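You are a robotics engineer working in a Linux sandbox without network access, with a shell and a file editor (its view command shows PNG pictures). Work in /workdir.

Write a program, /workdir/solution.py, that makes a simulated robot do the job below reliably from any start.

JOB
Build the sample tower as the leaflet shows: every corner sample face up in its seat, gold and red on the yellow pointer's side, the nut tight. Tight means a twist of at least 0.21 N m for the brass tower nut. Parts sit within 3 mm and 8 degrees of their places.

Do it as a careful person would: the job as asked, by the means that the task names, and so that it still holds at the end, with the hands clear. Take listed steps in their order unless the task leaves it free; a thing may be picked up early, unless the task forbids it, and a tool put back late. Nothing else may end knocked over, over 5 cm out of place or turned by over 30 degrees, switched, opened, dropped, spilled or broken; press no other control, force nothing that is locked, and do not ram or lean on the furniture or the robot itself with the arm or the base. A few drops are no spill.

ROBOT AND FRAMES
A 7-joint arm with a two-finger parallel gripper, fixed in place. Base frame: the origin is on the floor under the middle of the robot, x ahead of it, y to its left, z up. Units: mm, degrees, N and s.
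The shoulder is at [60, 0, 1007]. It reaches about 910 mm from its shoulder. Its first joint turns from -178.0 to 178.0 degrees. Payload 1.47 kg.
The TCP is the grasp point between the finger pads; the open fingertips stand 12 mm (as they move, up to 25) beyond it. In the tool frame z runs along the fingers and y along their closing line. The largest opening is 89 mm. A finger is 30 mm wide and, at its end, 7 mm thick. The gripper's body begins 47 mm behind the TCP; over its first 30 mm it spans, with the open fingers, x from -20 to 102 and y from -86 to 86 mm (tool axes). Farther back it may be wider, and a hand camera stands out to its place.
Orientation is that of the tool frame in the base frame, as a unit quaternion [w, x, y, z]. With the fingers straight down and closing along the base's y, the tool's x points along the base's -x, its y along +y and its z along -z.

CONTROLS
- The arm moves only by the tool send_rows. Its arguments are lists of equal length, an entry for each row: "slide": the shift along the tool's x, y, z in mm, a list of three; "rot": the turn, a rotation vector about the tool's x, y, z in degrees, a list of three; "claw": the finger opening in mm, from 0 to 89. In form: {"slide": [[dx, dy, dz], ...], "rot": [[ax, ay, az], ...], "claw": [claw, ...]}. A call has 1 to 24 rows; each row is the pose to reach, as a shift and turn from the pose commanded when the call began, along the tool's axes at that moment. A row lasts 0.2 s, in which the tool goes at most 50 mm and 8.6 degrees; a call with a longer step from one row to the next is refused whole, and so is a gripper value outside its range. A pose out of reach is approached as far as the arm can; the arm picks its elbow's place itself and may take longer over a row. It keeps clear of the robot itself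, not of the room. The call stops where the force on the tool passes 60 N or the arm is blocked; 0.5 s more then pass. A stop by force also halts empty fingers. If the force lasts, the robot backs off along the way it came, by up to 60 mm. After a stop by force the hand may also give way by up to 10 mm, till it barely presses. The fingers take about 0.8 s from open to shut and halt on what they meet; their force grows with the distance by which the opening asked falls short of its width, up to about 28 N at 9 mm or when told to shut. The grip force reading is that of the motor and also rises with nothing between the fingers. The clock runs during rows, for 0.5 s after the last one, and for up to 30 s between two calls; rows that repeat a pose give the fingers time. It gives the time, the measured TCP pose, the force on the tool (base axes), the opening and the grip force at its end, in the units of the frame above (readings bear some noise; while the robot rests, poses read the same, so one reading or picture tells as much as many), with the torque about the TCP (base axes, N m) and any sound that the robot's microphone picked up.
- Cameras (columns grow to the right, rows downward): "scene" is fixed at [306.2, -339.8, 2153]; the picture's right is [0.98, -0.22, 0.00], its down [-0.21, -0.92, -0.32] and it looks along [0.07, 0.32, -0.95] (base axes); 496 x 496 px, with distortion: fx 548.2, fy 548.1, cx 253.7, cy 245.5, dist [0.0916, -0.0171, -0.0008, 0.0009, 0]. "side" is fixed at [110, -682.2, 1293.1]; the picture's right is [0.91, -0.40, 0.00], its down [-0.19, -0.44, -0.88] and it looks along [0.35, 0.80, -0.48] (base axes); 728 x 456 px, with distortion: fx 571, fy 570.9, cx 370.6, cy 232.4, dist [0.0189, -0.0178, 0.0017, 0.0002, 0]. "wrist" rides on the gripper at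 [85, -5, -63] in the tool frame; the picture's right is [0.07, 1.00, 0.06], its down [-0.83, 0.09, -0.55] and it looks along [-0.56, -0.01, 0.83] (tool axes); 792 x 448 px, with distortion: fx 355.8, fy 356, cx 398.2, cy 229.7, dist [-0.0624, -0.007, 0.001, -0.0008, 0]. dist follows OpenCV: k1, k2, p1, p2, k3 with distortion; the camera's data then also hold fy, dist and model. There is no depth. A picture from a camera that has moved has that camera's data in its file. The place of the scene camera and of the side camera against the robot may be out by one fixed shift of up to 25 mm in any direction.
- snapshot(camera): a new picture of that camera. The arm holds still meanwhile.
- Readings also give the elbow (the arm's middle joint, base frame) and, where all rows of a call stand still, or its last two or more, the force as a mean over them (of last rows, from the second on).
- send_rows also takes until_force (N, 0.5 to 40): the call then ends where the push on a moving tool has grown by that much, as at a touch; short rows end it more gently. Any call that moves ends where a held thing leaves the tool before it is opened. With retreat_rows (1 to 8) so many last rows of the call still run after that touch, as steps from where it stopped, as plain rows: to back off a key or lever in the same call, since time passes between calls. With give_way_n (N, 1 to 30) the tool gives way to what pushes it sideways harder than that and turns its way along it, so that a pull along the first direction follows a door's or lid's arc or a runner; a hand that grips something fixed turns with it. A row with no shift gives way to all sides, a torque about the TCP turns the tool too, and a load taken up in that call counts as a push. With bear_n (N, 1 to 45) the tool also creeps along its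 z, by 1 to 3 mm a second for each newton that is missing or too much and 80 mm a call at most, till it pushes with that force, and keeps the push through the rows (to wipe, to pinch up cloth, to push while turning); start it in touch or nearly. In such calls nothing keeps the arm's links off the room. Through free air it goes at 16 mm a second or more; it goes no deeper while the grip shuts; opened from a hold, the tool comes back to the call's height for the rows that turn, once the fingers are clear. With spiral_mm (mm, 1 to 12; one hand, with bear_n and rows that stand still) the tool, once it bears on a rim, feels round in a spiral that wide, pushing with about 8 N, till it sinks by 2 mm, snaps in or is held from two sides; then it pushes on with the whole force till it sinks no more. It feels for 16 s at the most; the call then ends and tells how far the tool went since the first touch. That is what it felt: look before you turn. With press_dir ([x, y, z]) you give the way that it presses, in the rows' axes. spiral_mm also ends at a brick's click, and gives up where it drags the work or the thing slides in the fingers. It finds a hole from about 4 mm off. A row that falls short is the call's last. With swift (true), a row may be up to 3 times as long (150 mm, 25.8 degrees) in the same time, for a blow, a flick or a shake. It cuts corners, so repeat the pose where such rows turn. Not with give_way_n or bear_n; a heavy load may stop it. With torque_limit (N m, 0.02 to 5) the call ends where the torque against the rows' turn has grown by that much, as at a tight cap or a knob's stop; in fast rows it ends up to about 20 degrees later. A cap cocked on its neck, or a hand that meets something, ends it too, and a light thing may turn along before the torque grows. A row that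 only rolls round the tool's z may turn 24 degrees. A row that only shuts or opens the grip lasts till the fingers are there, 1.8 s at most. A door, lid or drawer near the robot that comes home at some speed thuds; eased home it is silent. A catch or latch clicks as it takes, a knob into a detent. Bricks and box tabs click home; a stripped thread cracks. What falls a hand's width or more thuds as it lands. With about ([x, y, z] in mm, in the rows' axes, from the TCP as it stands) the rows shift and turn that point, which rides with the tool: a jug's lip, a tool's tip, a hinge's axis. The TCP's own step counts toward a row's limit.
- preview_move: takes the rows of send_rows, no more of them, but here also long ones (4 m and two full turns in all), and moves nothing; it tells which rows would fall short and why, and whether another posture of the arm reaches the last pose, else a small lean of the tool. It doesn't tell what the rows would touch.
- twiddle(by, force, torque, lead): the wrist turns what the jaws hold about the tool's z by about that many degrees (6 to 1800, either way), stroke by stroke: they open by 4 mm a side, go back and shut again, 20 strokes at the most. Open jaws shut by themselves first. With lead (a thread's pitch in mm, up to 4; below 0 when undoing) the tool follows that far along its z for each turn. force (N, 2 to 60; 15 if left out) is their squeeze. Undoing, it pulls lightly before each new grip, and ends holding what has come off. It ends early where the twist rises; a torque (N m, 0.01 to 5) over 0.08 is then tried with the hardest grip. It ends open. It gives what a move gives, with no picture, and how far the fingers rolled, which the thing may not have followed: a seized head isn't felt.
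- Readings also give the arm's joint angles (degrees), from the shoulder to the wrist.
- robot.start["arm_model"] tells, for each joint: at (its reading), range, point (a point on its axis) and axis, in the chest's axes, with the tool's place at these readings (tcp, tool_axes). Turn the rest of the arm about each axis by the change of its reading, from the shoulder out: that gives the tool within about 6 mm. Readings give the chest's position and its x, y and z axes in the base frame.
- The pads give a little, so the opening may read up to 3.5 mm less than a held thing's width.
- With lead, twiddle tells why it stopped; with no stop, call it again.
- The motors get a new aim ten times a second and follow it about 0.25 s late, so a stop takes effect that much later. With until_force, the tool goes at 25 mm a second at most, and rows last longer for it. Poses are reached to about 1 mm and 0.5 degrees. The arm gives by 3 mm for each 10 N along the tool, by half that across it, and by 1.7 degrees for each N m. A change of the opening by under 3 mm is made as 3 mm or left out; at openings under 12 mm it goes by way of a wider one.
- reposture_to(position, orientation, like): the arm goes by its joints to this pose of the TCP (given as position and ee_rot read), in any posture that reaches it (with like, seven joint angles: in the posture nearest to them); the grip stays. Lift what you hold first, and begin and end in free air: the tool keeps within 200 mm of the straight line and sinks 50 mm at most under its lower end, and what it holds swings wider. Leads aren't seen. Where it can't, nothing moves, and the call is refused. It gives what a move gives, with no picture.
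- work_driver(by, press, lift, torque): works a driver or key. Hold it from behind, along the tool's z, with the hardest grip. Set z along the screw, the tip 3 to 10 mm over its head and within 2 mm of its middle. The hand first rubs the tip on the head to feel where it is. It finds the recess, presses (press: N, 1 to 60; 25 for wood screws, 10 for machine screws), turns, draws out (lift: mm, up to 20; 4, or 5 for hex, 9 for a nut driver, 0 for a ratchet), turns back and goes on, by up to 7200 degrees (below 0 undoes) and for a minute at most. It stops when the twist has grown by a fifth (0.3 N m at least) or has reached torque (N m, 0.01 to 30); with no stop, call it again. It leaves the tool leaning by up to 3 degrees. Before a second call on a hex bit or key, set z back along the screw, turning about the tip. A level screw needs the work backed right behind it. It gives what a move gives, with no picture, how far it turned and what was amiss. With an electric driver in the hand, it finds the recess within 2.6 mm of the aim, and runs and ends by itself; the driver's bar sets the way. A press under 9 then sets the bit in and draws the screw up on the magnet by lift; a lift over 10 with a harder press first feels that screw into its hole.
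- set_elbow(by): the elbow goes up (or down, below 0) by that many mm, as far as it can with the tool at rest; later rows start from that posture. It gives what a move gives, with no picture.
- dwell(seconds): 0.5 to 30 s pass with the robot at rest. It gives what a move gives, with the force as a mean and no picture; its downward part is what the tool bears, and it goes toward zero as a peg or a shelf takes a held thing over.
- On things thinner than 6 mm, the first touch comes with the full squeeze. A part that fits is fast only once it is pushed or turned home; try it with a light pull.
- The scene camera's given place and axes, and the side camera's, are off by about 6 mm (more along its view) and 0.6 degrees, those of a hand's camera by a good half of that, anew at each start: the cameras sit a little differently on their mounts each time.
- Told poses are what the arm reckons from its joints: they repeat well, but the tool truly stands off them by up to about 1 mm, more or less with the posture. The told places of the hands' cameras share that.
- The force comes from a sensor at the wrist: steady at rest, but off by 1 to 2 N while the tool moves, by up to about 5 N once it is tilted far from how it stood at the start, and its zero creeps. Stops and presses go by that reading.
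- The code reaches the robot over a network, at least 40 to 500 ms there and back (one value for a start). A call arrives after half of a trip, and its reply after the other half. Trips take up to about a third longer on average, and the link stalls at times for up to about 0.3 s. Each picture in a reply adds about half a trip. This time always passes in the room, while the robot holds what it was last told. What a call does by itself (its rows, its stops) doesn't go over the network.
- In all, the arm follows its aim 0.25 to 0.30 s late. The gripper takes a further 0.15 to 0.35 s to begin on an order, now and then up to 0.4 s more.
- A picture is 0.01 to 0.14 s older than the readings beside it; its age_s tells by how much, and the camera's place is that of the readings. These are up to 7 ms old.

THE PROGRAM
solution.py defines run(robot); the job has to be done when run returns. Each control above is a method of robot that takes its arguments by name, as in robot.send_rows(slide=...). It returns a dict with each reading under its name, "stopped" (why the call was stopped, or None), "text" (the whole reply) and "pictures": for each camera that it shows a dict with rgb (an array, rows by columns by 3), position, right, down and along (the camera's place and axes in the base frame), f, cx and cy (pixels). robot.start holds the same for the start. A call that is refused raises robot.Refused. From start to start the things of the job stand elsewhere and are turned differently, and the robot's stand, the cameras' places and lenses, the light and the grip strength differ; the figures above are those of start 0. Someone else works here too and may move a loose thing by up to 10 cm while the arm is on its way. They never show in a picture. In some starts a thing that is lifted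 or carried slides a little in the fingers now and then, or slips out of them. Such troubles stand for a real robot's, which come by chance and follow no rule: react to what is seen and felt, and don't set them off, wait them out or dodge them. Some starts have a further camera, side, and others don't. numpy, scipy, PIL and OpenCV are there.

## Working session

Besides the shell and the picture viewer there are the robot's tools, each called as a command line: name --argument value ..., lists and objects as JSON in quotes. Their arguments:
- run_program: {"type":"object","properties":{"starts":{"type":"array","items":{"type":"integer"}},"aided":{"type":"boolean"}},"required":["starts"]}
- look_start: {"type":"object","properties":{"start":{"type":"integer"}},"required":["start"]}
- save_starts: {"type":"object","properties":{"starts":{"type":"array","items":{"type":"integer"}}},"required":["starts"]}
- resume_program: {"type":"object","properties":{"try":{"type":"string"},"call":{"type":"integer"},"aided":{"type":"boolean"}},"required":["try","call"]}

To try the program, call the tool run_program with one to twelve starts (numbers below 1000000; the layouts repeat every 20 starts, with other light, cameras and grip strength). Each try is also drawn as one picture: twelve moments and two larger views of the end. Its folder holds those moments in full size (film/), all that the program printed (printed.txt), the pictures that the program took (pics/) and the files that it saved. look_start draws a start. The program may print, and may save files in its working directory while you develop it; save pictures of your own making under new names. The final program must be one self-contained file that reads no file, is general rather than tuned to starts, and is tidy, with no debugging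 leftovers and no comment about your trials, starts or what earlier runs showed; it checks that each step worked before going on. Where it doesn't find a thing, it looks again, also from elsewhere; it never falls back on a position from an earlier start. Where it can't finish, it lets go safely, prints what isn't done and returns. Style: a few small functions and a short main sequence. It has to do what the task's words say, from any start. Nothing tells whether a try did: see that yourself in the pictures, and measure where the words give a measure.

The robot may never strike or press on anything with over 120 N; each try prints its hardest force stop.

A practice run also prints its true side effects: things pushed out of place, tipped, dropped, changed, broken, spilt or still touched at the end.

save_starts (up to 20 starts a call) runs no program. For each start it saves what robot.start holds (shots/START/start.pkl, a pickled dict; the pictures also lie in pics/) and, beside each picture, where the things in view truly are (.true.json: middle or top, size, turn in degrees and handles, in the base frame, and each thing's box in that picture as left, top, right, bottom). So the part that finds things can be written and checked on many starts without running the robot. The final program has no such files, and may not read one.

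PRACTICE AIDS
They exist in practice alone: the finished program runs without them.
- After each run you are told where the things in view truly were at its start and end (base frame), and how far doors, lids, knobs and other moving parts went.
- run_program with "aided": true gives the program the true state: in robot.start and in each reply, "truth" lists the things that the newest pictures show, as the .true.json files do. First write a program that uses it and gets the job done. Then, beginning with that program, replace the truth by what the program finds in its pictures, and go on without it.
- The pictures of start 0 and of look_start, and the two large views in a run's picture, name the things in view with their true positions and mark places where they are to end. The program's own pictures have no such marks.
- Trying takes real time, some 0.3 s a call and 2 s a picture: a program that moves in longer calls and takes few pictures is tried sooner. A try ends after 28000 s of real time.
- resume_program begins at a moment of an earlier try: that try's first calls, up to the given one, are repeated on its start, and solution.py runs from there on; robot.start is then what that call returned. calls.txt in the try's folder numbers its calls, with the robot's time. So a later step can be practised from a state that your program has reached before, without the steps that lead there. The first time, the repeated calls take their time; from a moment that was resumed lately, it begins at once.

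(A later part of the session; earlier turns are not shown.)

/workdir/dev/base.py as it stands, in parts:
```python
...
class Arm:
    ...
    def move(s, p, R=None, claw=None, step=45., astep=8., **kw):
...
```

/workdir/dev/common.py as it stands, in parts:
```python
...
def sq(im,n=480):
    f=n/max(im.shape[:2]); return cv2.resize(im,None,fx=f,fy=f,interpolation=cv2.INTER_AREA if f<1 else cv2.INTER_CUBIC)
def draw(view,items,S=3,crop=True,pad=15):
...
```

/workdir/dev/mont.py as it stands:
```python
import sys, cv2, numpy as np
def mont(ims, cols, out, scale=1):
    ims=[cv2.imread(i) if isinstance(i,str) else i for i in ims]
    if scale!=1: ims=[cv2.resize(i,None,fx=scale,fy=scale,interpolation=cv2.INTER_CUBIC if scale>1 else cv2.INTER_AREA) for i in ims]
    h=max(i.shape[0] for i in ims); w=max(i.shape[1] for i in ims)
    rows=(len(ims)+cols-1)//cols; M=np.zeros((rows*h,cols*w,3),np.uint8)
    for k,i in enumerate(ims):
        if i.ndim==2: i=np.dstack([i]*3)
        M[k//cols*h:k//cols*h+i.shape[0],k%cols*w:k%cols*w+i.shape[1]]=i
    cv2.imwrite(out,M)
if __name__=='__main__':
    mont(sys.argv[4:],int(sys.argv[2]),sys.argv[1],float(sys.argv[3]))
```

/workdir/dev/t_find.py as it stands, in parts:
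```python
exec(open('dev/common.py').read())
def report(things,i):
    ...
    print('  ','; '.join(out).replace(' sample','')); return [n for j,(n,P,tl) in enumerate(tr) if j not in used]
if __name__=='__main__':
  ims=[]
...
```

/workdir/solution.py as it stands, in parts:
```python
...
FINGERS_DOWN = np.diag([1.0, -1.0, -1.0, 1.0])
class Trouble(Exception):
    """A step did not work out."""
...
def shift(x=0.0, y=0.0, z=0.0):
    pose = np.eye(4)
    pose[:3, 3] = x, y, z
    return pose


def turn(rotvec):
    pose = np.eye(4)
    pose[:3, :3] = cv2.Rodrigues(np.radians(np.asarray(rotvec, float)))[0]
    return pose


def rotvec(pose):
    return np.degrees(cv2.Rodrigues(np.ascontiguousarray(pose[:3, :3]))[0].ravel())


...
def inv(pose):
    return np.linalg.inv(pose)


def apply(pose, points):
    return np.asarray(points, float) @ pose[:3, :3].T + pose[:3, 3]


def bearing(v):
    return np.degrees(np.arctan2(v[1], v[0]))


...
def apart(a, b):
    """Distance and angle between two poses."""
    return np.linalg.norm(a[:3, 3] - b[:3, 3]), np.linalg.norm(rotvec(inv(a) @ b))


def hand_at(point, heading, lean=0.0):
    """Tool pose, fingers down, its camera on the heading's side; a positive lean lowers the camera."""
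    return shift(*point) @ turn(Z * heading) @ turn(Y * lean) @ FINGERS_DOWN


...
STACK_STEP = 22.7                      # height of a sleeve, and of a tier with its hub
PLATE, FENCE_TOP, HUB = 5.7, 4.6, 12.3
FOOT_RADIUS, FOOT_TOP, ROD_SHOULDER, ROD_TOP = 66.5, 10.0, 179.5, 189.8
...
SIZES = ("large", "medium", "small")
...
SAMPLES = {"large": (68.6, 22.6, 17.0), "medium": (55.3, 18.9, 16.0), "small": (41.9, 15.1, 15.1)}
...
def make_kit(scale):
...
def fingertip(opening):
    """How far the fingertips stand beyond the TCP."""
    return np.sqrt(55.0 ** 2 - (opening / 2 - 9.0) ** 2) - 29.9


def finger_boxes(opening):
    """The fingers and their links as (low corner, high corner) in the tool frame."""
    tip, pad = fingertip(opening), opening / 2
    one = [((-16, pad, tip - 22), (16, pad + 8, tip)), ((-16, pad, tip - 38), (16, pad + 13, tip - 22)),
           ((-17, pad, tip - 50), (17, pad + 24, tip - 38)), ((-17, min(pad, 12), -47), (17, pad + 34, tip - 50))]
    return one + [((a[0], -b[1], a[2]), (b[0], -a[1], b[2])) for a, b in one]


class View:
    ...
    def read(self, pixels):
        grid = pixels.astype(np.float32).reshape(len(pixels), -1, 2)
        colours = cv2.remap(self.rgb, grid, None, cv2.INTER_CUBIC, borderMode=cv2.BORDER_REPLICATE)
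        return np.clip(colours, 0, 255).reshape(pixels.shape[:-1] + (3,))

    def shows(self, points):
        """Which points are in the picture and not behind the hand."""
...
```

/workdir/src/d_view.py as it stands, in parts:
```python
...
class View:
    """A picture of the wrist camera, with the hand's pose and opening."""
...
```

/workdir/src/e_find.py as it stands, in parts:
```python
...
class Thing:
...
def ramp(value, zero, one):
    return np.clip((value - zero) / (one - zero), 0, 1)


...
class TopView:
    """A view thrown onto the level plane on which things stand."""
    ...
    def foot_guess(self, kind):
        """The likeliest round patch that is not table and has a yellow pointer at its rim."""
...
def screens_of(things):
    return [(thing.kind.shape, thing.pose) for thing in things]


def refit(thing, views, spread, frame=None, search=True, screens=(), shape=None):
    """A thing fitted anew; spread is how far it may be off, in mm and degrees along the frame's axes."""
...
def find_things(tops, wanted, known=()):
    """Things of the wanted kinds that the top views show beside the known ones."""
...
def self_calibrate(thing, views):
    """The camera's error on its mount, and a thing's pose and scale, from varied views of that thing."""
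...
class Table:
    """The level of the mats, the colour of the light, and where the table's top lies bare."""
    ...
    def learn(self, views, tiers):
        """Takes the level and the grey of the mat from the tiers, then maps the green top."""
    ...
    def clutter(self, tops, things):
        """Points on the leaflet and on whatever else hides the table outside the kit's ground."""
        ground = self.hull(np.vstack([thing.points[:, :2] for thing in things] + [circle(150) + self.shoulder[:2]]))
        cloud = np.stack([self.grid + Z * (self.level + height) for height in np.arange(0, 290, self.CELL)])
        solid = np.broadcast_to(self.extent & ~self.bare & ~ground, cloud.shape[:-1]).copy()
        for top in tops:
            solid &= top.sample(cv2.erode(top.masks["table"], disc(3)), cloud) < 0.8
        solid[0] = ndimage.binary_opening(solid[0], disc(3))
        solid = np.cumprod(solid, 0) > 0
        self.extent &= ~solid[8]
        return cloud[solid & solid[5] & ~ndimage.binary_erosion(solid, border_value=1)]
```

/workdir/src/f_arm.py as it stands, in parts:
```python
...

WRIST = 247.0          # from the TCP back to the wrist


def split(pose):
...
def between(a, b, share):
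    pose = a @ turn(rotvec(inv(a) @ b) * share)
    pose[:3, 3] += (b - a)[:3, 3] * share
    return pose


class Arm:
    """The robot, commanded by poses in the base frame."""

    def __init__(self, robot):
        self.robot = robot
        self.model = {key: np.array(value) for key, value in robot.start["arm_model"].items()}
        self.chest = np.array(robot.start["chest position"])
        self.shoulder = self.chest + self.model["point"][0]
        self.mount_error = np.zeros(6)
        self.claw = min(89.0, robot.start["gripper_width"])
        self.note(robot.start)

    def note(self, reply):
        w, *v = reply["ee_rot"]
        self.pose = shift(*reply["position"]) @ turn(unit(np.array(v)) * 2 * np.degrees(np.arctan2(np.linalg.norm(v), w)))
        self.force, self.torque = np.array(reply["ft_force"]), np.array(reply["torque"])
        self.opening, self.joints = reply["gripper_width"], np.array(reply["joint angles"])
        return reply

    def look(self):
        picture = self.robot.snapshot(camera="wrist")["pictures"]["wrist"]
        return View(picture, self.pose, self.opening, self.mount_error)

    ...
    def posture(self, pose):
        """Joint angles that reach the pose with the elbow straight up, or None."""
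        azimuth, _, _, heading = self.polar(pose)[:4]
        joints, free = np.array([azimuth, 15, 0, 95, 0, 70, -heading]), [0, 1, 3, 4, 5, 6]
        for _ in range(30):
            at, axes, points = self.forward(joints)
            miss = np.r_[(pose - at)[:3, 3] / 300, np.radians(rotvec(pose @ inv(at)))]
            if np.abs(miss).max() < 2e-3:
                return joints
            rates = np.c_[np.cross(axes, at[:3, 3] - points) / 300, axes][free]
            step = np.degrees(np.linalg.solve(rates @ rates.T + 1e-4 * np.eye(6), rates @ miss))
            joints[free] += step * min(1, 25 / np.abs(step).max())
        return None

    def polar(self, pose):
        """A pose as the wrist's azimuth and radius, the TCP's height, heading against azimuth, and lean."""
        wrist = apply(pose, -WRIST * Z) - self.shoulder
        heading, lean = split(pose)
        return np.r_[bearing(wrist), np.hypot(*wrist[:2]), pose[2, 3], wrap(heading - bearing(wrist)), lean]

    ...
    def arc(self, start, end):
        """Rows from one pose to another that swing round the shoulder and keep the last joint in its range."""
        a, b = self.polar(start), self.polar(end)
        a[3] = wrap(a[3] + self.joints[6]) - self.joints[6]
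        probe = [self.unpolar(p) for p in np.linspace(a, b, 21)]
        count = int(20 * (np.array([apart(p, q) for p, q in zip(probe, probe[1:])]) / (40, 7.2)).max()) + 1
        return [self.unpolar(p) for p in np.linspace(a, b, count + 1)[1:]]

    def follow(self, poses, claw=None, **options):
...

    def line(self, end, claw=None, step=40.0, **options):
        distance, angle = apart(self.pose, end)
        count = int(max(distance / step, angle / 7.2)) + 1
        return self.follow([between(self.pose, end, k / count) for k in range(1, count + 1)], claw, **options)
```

View /workdir/v/a.png

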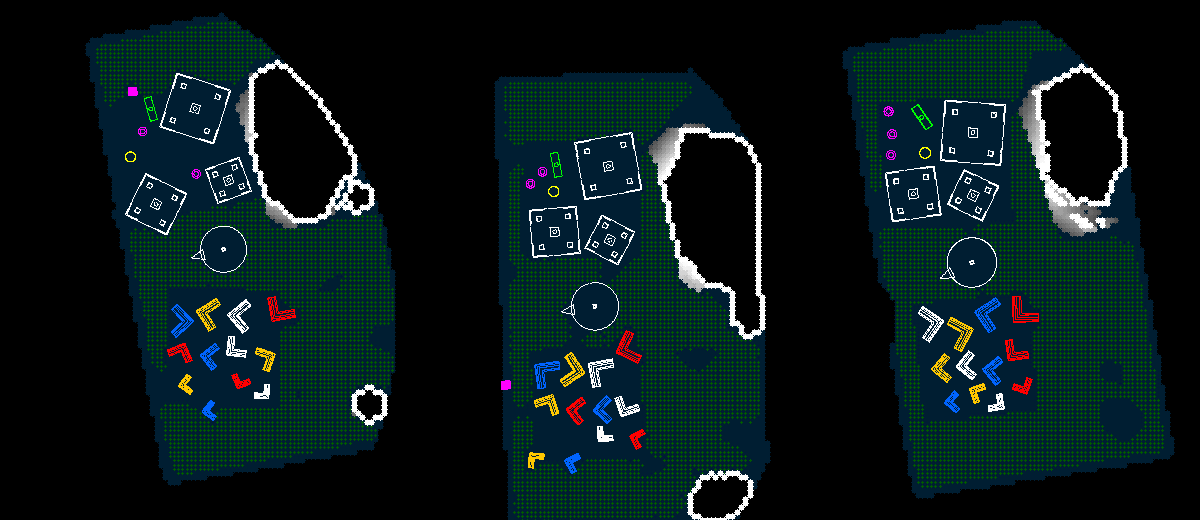

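```bash
cd /workdir
python3 - <<'E'
s=open('src/f_arm.py').read()
s=s.replace('''        self.note(robot.start)

''','''        self.note(robot.start)
        self.mount = inv(self.pose) @ self.look().told

''',1)
s=s.replace('''        azimuth, _, _, heading = self.polar(pose)[:4]
''','''        if not 200 < np.linalg.norm(apply(pose, -WRIST * Z) - self.shoulder) < REACH:
            return None
        azimuth, _, _, heading = self.polar(pose)[:4]
''')
s=s.replace('''WRIST = 247.0          # from the TCP back to the wrist
''','''WRIST = 247.0          # from the TCP back to the wrist
REACH = 712.0          # from the shoulder to the wrist
''')
open('src/f_arm.py','w').write(s)
E
cat > src/g_plan.py <<'E'
# ---------------------------------------------------------------- choosing grasps

THREADING_LEAN = 35.0          # lets the rod pass the gripper's body


def hand_boxes(opening):
    """Fingers, body, cable box, camera and wrist."""
    return np.array(finger_boxes(opening) + [
        ((-22, -52, -77), (22, 52, -47)), ((-36, -52, -150), (36, 52, -77)), ((-56, -21, -128), (0, 21, -89)),
        ((0, -26, -125), (102, 26, -70)), ((0, -26, -125), (115, 26, -84)), ((-55, -55, -300), (55, 55, -150))])


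def clearance(hand, boxes, points):
    """The least distance from the points to the boxes that ride on the hand; below zero inside."""
    local = apply(inv(hand), points)
    local = local[((local > boxes[:, 0].min(0) - 30) & (local < boxes[:, 1].max(0) + 30)).all(1), None]
    out = np.maximum(boxes[:, 0] - local, local - boxes[:, 1])
    return (np.linalg.norm(out.clip(0), axis=-1) + out.max(-1).clip(None, 0)).min(initial=30.0)


def lowest(hand, boxes):
    return hand[2, 3] + (boxes * hand[2, :3]).min(1).sum(1).min()


def grips(kind):
    """Where a part can be held: (frame between the pads, its y along their closing line; width; cost)."""
    if kind.form == "sample":
        length, width, _ = np.array(SAMPLES[kind.size]) * kind.scale
        side, inner = (length - width) / 2, length / 2 - width - 18.5
        ways = [((inner, side, 8.5), 0, width, CROSS), ((side, inner, 8.5), 90, width, CROSS),
                ((0, side, 8.5), 90, length, 0.0), ((side, 0, 8.5), 0, length, 0.0)]
    else:
        height, width, step = {"tier": (16, 2 * HUB, 90), "header": (17, 20.7, 180),
                               "sleeve": (12.5, 24.6, 15), "nut": (8, 29.6, 15)}[kind.form]
        ways = [(Z * height * kind.scale, angle, width * kind.scale, 0.0) for angle in range(0, 180, step)]
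    return [(shift(*point) @ turn(Z * (angle + flip)), width, cost) for point, angle, width, cost in ways for flip in (0, 180)]


CROSS = 0.5


def deepest(aims, floors, width):
    """The shift from the pads' aim to the TCP that takes a part deepest, the fingertips above the floors."""
    def depth(aside):
        return min([9] + [(aim[2, 3] - floor - 16 * abs(aim[2, 0]) - aside * aim[2, 0]) / -aim[2, 2]
                          for aim, floor in zip(aims, floors)])

    aside = max((0, 3, -3, 6, -6), key=lambda aside: depth(aside) - 0.25 * abs(aside))
    return shift(-aside, 0, depth(aside) - fingertip(width)), depth(aside)


class Planner:
    """Rates poses of the hand among obstacles; the lower the cost the better."""

    def __init__(self, arm, obstacles, clutter):
        self.arm, self.obstacles, self.clutter, self.known = arm, obstacles, clutter, {}

    def room(self, hand, opening):
        boxes = hand_boxes(opening)
        return clearance(hand, boxes, self.obstacles[self.obstacles[:, 2] > lowest(hand, boxes) - 0.8])

    def cost(self, hand, opening):
        key = (hand.round(2) + 0.0).tobytes(), opening
        if key not in self.known:
            joints = self.arm.posture(hand)
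            self.known[key] = np.inf
            if joints is not None and abs(joints[6]) < 168 and abs(joints[4]) < 110 and joints[5] > 12:
                room, far = self.room(hand, opening), clearance(hand, hand_boxes(opening), self.clutter)
                self.known[key] = (np.interp(room, (-20, -2, 0, 2, 6, 15), (200, 30, 5, 1.5, 0.2, 0))
                                   + np.interp(far, (-50, 0, 15, 30), (20, 3, 0.5, 0)) + 2 * ramp(abs(joints[6]), 110, 168) ** 2
                                   + ramp(joints[5], 35, 12) + ramp(joints[3], 125, 160))
        return self.known[key]

    def grasp(self, thing, ground, goals, floor, leans):
        """The best (cost, hand in the part's frame, width, goal) to take a thing to one of the goals."""
        best = np.inf, None, None, None
        for (frame, width, cost), lean in itertools.product(grips(thing.kind), leans):
            aim = frame @ turn(Y * lean) @ FINGERS_DOWN
            aims = thing.pose @ aim, goals[0] @ aim
            if any(pose[2, 2] > -0.5 or abs(pose[2, 1]) > 0.45 for pose in aims):
                continue
            back, depth = deepest(aims, (ground, floor), width)
            cost += 8 * ramp(depth, 2, -2) + self.cost(aims[0] @ back, width + 6) if depth > -2 else np.inf
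            for goal in goals if cost < best[0] else ():
                total = cost + self.cost(goal @ aim @ back, width + 4)
                best = (total, aim @ back, width, goal) if total < best[0] else best
        return best


E
cat > src/h_bench.py <<'E'
# ---------------------------------------------------------------- the bench: what stands where

LOOKOUTS = ((78, 500), (55, 640), (45, 440), (25, 620), (15, 420), (-5, 600), (-15, 440), (-45, 420))


def raised(pose, by):
    return shift(z=by) @ pose


class Bench:
    """The arm, the loose parts, the tower so far, and the part in the hand."""

    def __init__(self, robot):
        self.arm = Arm(robot)
        self.loose, self.tower, self.held = [], [], None
        self.clutter = np.zeros((0, 3))

    def planner(self, without=None):
        points = [thing.points for thing in self.loose + self.tower if thing is not without]
        return Planner(self.arm, np.vstack(points + [np.zeros((0, 3))]), self.clutter)

    def travel(self, goal, claw=None):
        """Goes up, across and down to a pose, no higher than it takes to clear what stands on the table."""
        arm, obstacles = self.arm, self.planner().obstacles
        boxes = hand_boxes(max(arm.opening, claw or 0))
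        if self.held:
            boxes = np.r_[boxes, [(self.held.points.min(0), self.held.points.max(0))]]
        for height in max(arm.pose[2, 3], goal[2, 3]) + np.arange(0, 300, 20):
            ends = [raised(pose, height - pose[2, 3]) for pose in (arm.pose, goal)]
            across = arm.arc(*ends)
            if all(clearance(pose, boxes, obstacles) > 18 for pose in across):
                break
        reply = arm.follow(line(arm.pose, ends[0]) + across + line(ends[1], goal), claw)
        if reply["stopped"] or apart(arm.pose, goal)[0] > 8:
            raise Trouble(f"the arm did not get there ({reply['stopped']})")

    def overview(self):
        """Views of the whole table from high up."""
        arm, views = self.arm, []
        for azimuth, radius in LOOKOUTS:
            pose = hand_at(arm.shoulder + apply(turn(Z * azimuth), (radius, 0, 78)), azimuth, -30)
            self.travel(pose, 89)
            arm.straighten()
            views.append(arm.look())
        return views

    def viewpoint(self, point, heading, lean, distance):
        hand = hand_at((0, 0, 0), heading + bearing(point - self.arm.shoulder), lean)
        return shift(*point - apply(hand @ self.arm.mount, Z * distance)) @ hand

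    def is_free(self, hand):
        planner = self.planner()
        return planner.cost(hand, 89) < 1.5 and planner.room(hand, 89) > 25

    def views_of(self, point, count=2, distance=210):
        """Looks at a point from sides as different as can be reached."""
        ways = [(heading, 0) for heading in (-60, 60, 0, -110, 110)] + [(-40, -25), (40, -25), (0, -40), (-25, -50), (25, -50)]
        for extra in (0, 60, 120, 200):
            poses = [pose for pose in (self.viewpoint(point, *way, distance + extra) for way in ways) if self.is_free(pose)]
            if len(poses) >= count:
                break
        eyes = [(pose @ self.arm.mount)[:3, 3] for pose in poses]

        def spread(group):
            return min(distance * 0.8, *(np.linalg.norm(eyes[a] - eyes[b]) for a, b in itertools.combinations(group, 2))) - sum(group)

        chosen = [poses[k] for k in max(itertools.combinations(range(len(poses)), count), key=spread, default=())]
        views = []
        while chosen:
            chosen.sort(key=lambda pose: -abs(self.arm.polar(pose)[3] + self.arm.joints[6]))
            self.travel(chosen.pop(), 89)
            views.append(self.arm.look())
        return views

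    def survey(self):
        arm = self.arm
        views = self.overview()
        self.table, kit = Table(views, arm.shoulder), make_kit(1.015)
        tiers = find_things([TopView(view, self.table) for view in views], [kit[size + " tier"] for size in SIZES])
        self.table.learn(views, tiers)
        tops = [TopView(view, self.table) for view in views]
        self.tower = [max((top.foot_guess(kit["foot"]) for top in tops), key=lambda guess: guess.score)]
        self.loose = tiers
        self.clutter = self.table.clutter(tops, self.loose + self.tower)
        tier = min(tiers, key=lambda t: abs(np.linalg.norm((t.middle - arm.shoulder)[:2]) - 450))
        close = sorted(views, key=lambda view: -view.shows(tier.points).mean())[:2]
        for way in ((-120, 0, 260), (-90, -30, 210), (-60, 0, 190), (0, 0, 170), (0, -35, 220), (60, 0, 190), (90, 20, 220), (120, 0, 260)):
            for extra in (0, 80):
                pose = self.viewpoint(tier.middle, *way[:2], way[2] + extra)
                if self.is_free(pose):
                    self.travel(pose)
                    close.append(arm.look())
                    break
        arm.mount_error[:], tier, scale = self_calibrate(tier, close)
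        print("cal", len(close), arm.mount_error.round(2), scale, tier.score)
        self.kit, self.scale = make_kit(scale), scale
        self.table.level = tier.pose[2, 3]
        self.loose = [refit(Thing(self.kit[t.kind.name], t.pose), views, (3, 3, 4, 0, 0, 2)) for t in tiers]
        foot = refit(Thing(self.kit["foot"], self.tower[0].pose), views, (4, 4, 4, 0, 0, 3))
        self.tower = [foot]
        tops = [TopView(view, self.table) for view in views]
        self.loose += find_things(tops, [self.kit[name] for name in ("sleeve",) * 3 + ("header", "nut")], self.loose + self.tower)
        self.loose += find_things(tops[::-1], [k for k in self.kit.values() if k.form == "sample"], self.loose + self.tower)
        self.clutter = self.table.clutter(tops, self.loose + self.tower)


E
python3 - <<'E'
s=open('/workdir/src/f_arm.py').read()
s=s.replace('''class Arm:
''','''def line(start, end, step=40.0):
    distance, angle = apart(start, end)
    count = int(max(distance / step, angle / 7.2)) + 1
    return [between(start, end, k / count) for k in range(1, count + 1)]


class Arm:
''')
a=s.index('    def line(self')
s=s[:a]+'''    def move(self, end, claw=None, step=40.0, **options):
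        return self.follow(line(self.pose, end, step), claw, **options)

    def straighten(self):
        """Brings the elbow back on top if it has swung aside."""
        joints = self.posture(self.pose)
        if abs(self.joints[2]) > 15 and joints is not None:
            self.note(self.robot.reposture_to(position=self.reply["position"], orientation=self.reply["ee_rot"], like=joints.tolist()))


'''
s=s.replace('''        self.opening, self.joints = reply["gripper_width"], np.array(reply["joint angles"])
''','''        self.opening, self.joints, self.reply = reply["gripper_width"], np.array(reply["joint angles"]), reply
''')
open('/workdir/src/f_arm.py','w').write(s)
s=open('/workdir/src/e_find.py').read()
s=s.replace("        self.extent &= ~solid[8]\n","")
open('/workdir/src/e_find.py','w').write(s)
E
cat > dev/e3.py <<'E'
import pickle, time, os
np.set_printoptions(precision=2, suppress=True, linewidth=170)
LOG=[]
def six(T): return np.r_[T[:3,3], rotvec(T)]
def snap(b, tag, things=()):
    v=b.arm.look(); LOG.append((tag, v.__dict__|{'rgb':v.rgb.astype(np.uint8)}, [(t.kind.name,t.pose) for t in things])); return v
def pick(b, name, goals, floor, leans):
    arm=b.arm
    t=max((t for t in b.loose if t.kind.name==name), key=lambda t:t.score)
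    vs=b.views_of(t.middle); t2=refit(t,vs,(2,2,2,0,0,2)); print(name,'inspect',six(inv(t.pose)@t2.pose),t2.score, t2.pose[:3,3]); t.pose=t2.pose
    t0=time.time(); pl=b.planner(t); ground=t.pose[2,3]+(PLATE+1.5 if t.kind.form=='tier' else 2.5)
    cost,G,w,goal=pl.grasp(t,ground,goals,floor,leans); print(' plan',cost,w,time.time()-t0, arm.posture(t.pose@G), arm.posture(goal@G))
    m=np.clip((3+pl.room(t.pose@G,w+6))/2,2.5,7)
    b.travel(raised(t.pose@G,45),min(89,w+2*m)); v=snap(b,'pre',[t]); t2=refit(t,[v],(1,1,.2,0,0,1)); print(' pre',six(inv(t.pose@G)@t2.pose@G),t2.score)
    o=arm.move(t.pose@G,until_force=6); print(' down',o['stopped'],six(inv(t.pose@G)@arm.pose),arm.force)
    o=arm.move(t.pose@G,0); o=arm.follow([arm.pose]*2); print(' shut',arm.opening,o['grasp_force'],arm.force)
    b.loose.remove(t); b.held=Thing(t.kind,inv(arm.pose)@t.pose)
    inhand(b,'grip')
    o=arm.move(raised(arm.pose,40),step=15); print(' lift',o['stopped'],arm.opening,arm.force); inhand(b,'lift')
    return goal,w
def inhand(b,tag,more=()):
    h=Thing(b.held.kind,b.arm.pose@b.held.pose); v=snap(b,tag,[h,*more]); F=b.arm.pose@shift(z=20)
    h2=refit(h,[v],(1.5,.7,1.5,.7,3,.7),F); print('  inhand',tag,six(inv(F)@h2.pose@inv(h.pose)@F),'%.2f'%h2.score); b.held.pose=inv(b.arm.pose)@h2.pose; return v,h2
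def thread(b,name,k):
    arm=b.arm; s=b.scale; foot=b.tower[0]; kind=b.kit[name]; z=(FOOT_TOP+k*STACK_STEP)*s
    goals=[foot.pose@shift(z=z)@turn(Z*a) for a in range(0,360,kind.period or 15)]
    goal,w=pick(b,name,goals,goals[0][2,3]+2.5,[THREADING_LEAN] if name!='header' else [0])
    at=lambda h: raised(goal,h-z)@inv(b.held.pose)
    b.travel(at(ROD_TOP*s+20)); v,h=inhand(b,'hover',[foot])
    f2=refit(foot,[v],(1,1,.3,0,0,.3),screens=[h]); print('  rod',six(inv(arm.pose)@f2.pose@inv(foot.pose)@arm.pose),f2.score)
    for h in (ROD_TOP*s+3,ROD_SHOULDER*s+3,ROD_SHOULDER*s-25,z+30,z-2):
        o=arm.move(at(h),until_force=5); print('  to %.0f'%h,o['stopped'],(arm.pose-at(h))[:3,3],arm.force,arm.torque)
        if o['stopped']: break
    print(o['text'][:400]); inhand(b,'end',[foot])
    if o['stopped'] and h>z+30:
        d=(arm.pose[:3,:3].T@-Z).tolist()
        o=arm.follow([arm.pose]*3,bear_n=8,spiral_mm=3,press_dir=d); print(o['text'][:500],(arm.pose-at(h))[:3,3]); inhand(b,'spiral',[foot])
        o=arm.move(raised(arm.pose,(at(z-2)-arm.pose)[2,3]),until_force=6); print('  to',o['stopped'],(arm.pose-at(z))[:3,3],arm.force)
    o=arm.move(arm.pose,w+12); b.tower.append(Thing(kind,goal)); b.held=None
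    arm.move(raised(arm.pose,8)@shift(8,0,-25))
def run(robot):
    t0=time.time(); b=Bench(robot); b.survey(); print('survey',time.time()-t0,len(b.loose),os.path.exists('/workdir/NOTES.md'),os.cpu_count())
    try:
        foot=b.tower[0]; vs=b.views_of(foot.middle,3,260); f2=refit(foot,vs,(2,2,2,0,0,2)); print('foot',six(inv(foot.pose)@f2.pose),f2.score,six(f2.pose)); b.tower[0]=f2
        thread(b,'sleeve',0); thread(b,'large tier',1)
    finally: pickle.dump((LOG,b.scale),open('log.pkl','wb'))
E
cat src/*.py dev/e3.py > solution.py; python3 -c "import ast;ast.parse(open('solution.py').read())"
```

```text
(no output)
```

run_program --starts '[0]'

```text
start 0: the program ran to its end; ended at 174 s after 86 calls; force stops 0; side effects: the hand isn't clear of tower foot; picture: runs/010_start0/film.png
truly, at the start (base frame, mm): tower foot middle [438.0, 200.0, 839.0], turned -83.0 degrees; black sleeve middle [199.0, 603.0, 764.0], turned -172.0 degrees; large tier middle [432.0, 577.0, 764.0], turned -173.0 degrees; large gold corner sample middle [446.0, 13.0, 761.0], turned -21.0 degrees; large red corner sample middle [589.0, 95.0, 761.0], turned -135.0 degrees; large blue corner sample middle [362.0, -15.0, 761.0], turned -25.0 degrees; large white corner sample middle [525.0, 53.0, 761.0], turned -31.0 degrees; black sleeve middle [179.0, 507.0, 764.0], turned 48.0 degrees; medium tier middle [276.0, 345.0, 764.0], turned -160.0 degrees; medium gold corner sample middle [632.0, -72.0, 761.0], turned -80.0 degrees; medium red corner sample middle [406.0, -124.0, 761.0], turned -28.0 degrees; medium blue corner sample middle [535.0, -75.0, 761.0], turned 174.0 degrees; medium white corner sample middle [473.0, -84.0, 761.0], turned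 -27.0 degrees; black sleeve middle [247.0, 457.0, 764.0], turned -169.0 degrees; small tier middle [449.0, 380.0, 764.0], turned 8.0 degrees; small gold corner sample middle [562.0, -212.0, 760.0], turned -103.0 degrees
truly, at the end (base frame, mm): tower foot middle [438.0, 201.0, 839.0], turned -83.0 degrees; black sleeve middle [199.0, 603.0, 764.0], turned -172.0 degrees; large tier middle [452.0, 202.0, 795.0], turned 97.0 degrees; large gold corner sample middle [446.0, 13.0, 761.0], turned -21.0 degrees; large red corner sample middle [589.0, 95.0, 761.0], turned -135.0 degrees; large blue corner sample middle [362.0, -15.0, 761.0], turned -25.0 degrees; large white corner sample middle [525.0, 53.0, 761.0], turned -31.0 degrees; black sleeve middle [179.0, 507.0, 764.0], turned 48.0 degrees; medium tier middle [276.0, 345.0, 764.0], turned -160.0 degrees; medium gold corner sample middle [632.0, -72.0, 761.0], turned -80.0 degrees; medium red corner sample middle [406.0, -124.0, 761.0], turned -28.0 degrees; medium blue corner sample middle [535.0, -75.0, 761.0], turned 174.0 degrees; medium white corner sample middle [473.0, -84.0, 761.0], turned -27.0 degrees; black sleeve middle [452.0, 203.0, 772.0], turned -104.0 degrees; small tier middle [449.0, 380.0, 764.0], turned 8.0 degrees; small gold corner sample middle [562.0, -212.0, 760.0], turned -103.0 degrees
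06.9]
chest axes: [[1.0, 0.0, 0.0], [0.0, 1.0, 0.0],
  inhand end [ 0.08  0.2   0.34 -0.17  3.86  0.15] 0.88
t: 121.7
position: [450.7, 210.5, 875.1]
ee_rot: [0.241, 0.625, 0.712, -0.21]
ft_force: [0.8, -0.4, 1.3]
mean force: [0.55, -1.26, 2.68]
torque: [0.17, 0.1, -0.06]
gripper_width: 23.2
grasp_force: 28.1
joint angles: [-1.5, 26.3, 50.9, 111.2, -46.1, 86.1, -28.5]
elbow: [220.8, 35.9, 1255.0]
joints allow a turn about the tool's z of: [210.0, -160.0]
the tool went since the first touch: [0.6, -2.2, -79.9]
chest position: [0.1, 0.0, 1006.9]
chest axes: [[1.0, 0.0, 0.0], [0.0, 1.0, 0.0], [0.0, 0.0, 1 [  0.66  -3.77 -56.  ]
  inhand spiral [-0.33 -0.11 -0.67  0.01 -4.05 -0.02] 0.67
  to stopped in row 3: the force on the tool changed by as much as was asked; the commanded pose now lies on the row's line, as far along as the tool got [ 0.59 -2.46  7.32] [ 0.4 -0.6  1.6]
large tier inspect [ 0.65 -0.8  -0.43  0.    0.    0.04] 0.5091704253624225 [431.21 577.59 753.23]
 plan 0.16311881404256212 24.699124568316574 0.010890722274780273 [ 63.58  44.08   0.    90.13 -52.54  36.86 -83.01] [ 41.42  22.79   0.   116.   -31.18  66.21 -36.51]
 pre [ 0.04 -1.    0.15  0.13  0.    0.19] 0.8778612301252998
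 down None [ 0.18  0.59 -0.38 -0.05  0.37  0.18] [ 0.5 -0.3  0.4]
 shut 24.8 27.7 [ 0.4 -0.6  0.2]
  inhand grip [ 0.07  0.13 -0.28 -0.15  0.08 -0.05] 0.85
 lift None 24.8 [ 0.7 -0.5 -0.7]
  inhand lift [-0.13 -0.19 -0.11 -0.05 -0.05  0.06] 0.83
  inhand hover [ 2.88 -0.22  3.57 -0.19 -0.17 -0.28] 0.85
  rod [-0. -0. -0.  0.  0.  0.] 0.0
  to 194 None [-0.24 -0.38 -0.07] [ 0.9 -0.2  0.3] [ 0.13  0.11 -0.08]
  to 183 None [-0.54 -0.08  0.07] [ 0.8 -0.5  0. ] [ 0.14  0.12 -0.07]
  to 155 None [ 0.46  0.42 -0.03] [0.8 0.1 0. ] [ 0.15  0.12 -0.08]
  to 63 None [-0.04  0.52  0.26] [0.6 0.  0.1] [ 0.15  0.11 -0.06]
  to 31 stopped in row 1: the force on the tool changed by as much as was asked; the commanded pose now lies on the row's line, as far along as the tool got [ 0.26  0.12 10.06] [ 0.5 -0.2  1.3] [ 0.13  0.12 -0.06]
t: 171.6
position: [451.4, 208.9, 825.2]
ee_rot: [0.226, 0.631, 0.716, -0.198]
ft_force: [0.5, -0.2, 1.3]
torque: [0.13, 0.12, -0.06]
gripper_width: 24.8
grasp_force: 27.7
joint angles: [-3.0, 31.7, 50.5, 113.6, -50.2, 80.7, -24.3]
elbow: [243.8, 30.9, 1239.1]
joints allow a turn about the tool's z of: [210.0, -160.0]
chest position: [0.1, 0.0, 1006.9]
chest axes: [[1.0, 0.0, 0.0], [0.0, 1.0, 0.0]
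  inhand end [-0.15  0.38 -0.41  0.22  0.05 -0.13] 0.85
```

```bash
cd /workdir; head -22 runs/010_start0/printed.txt | cut -c1-260; cat > dev/show.py <<'E'
exec(open('dev/common.py').read())
def load(run):
    L,s=pickle.load(open(glob.glob(f'runs/{run}*/log.pkl')[0],'rb')); kit=make_kit(s); out=[]
    for tag,d,th in L:
        v=View.__new__(View); v.__dict__.update(d); v.rgb=v.rgb.astype(np.float32); out.append((tag,v,[Thing(kit[n],P) for n,P in th]))
    return out,kit
if __name__=='__main__':
    L,kit=load(sys.argv[1]); print(' '.join(f'{i}:{t}' for i,(t,_,_) in enumerate(L)) if len(sys.argv)<3 else '')
    ims=[]
    for a in sys.argv[2:]:
        tag,v,th=L[int(a.rstrip('c'))]; im=sq(draw(v,screens_of(th),crop=a.endswith('c')),560); cv2.putText(im,f'{a} {tag}',(5,18),0,.6,(0,0,255),2); ims.append(im)
    if ims: mont(ims,min(3,len(ims)),'v/a.png')
E
python3 dev/show.py 010 0 1 3 4 5 6 7 9 10
```

```text
cal 8 [-1.41  1.61  4.81 -0.27  0.1   0.23] 1.0040294539966086 0.8085828415360132
survey 56.15596604347229 20 True 2
foot [-0.33  0.55 -1.15  0.    0.   -0.14] 0.7293912160870683 [ 451.62  202.63  743.18    0.      0.   -172.87]
sleeve inspect [ 0.48  0.52 -0.79  0.    0.    0.01] 0.6307308531879975 [246.86 458.06 752.58]
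 plan 0.18198342970427592 24.699124568316574 0.11672282218933105 [59.67 43.42  0.   85.79 16.58 82.46 22.68] [ 41.06  26.02   0.   116.32 -32.25  63.06 -34.66]
 pre [-0.68  0.77  0.57 -0.03  0.   -0.04] 0.9862644307794208
 down None [-0.16  0.73 -0.1   0.07  0.06  0.22] [-0.2 -0.1 -0.4]
 shut 23.2 27.6 [ 0.  -0.7 -0.4]
  inhand grip [-2.17 -0.29  2.29  0.01  1.73 -0.04] 0.70
 lift None 23.2 [ 0.  -0.3 -0.8]
  inhand lift [ 0.1   0.36  0.66  0.03  4.54 -0.  ] 0.83
  inhand hover [ 0.1  -0.29  0.1  -0.02 -3.76  0.  ] 0.80
  rod [-0.59 -0.61  0.27  0.01  0.    0.02] 0.7476979091284759
  to 194 None [-0.24  0.2  -0.29] [ 0.8 -0.5  0.8] [ 0.13  0.11 -0.07]
  to 183 None [-0.54 -0.4  -0.35] [ 0.7 -0.4  0.9] [ 0.14  0.11 -0.06]
  to 155 stopped in row 1: the force on the tool changed by as much as was asked; the commanded pose now lies on the row's line, as far along as the tool got [-0.24 -1.   23.25] [ 0.7 -1.6  1.6] [ 0.15  0.11 -0.07]
t: 111.3
position: [450.1, 212.1, 954.9]
ee_rot: [0.24, 0.624, 0.713, -0.212]
ft_force: [0.7, -1.6, 1.6]
torque: [0.15, 0.11, -0.07]
gripper_width: 23.2
```

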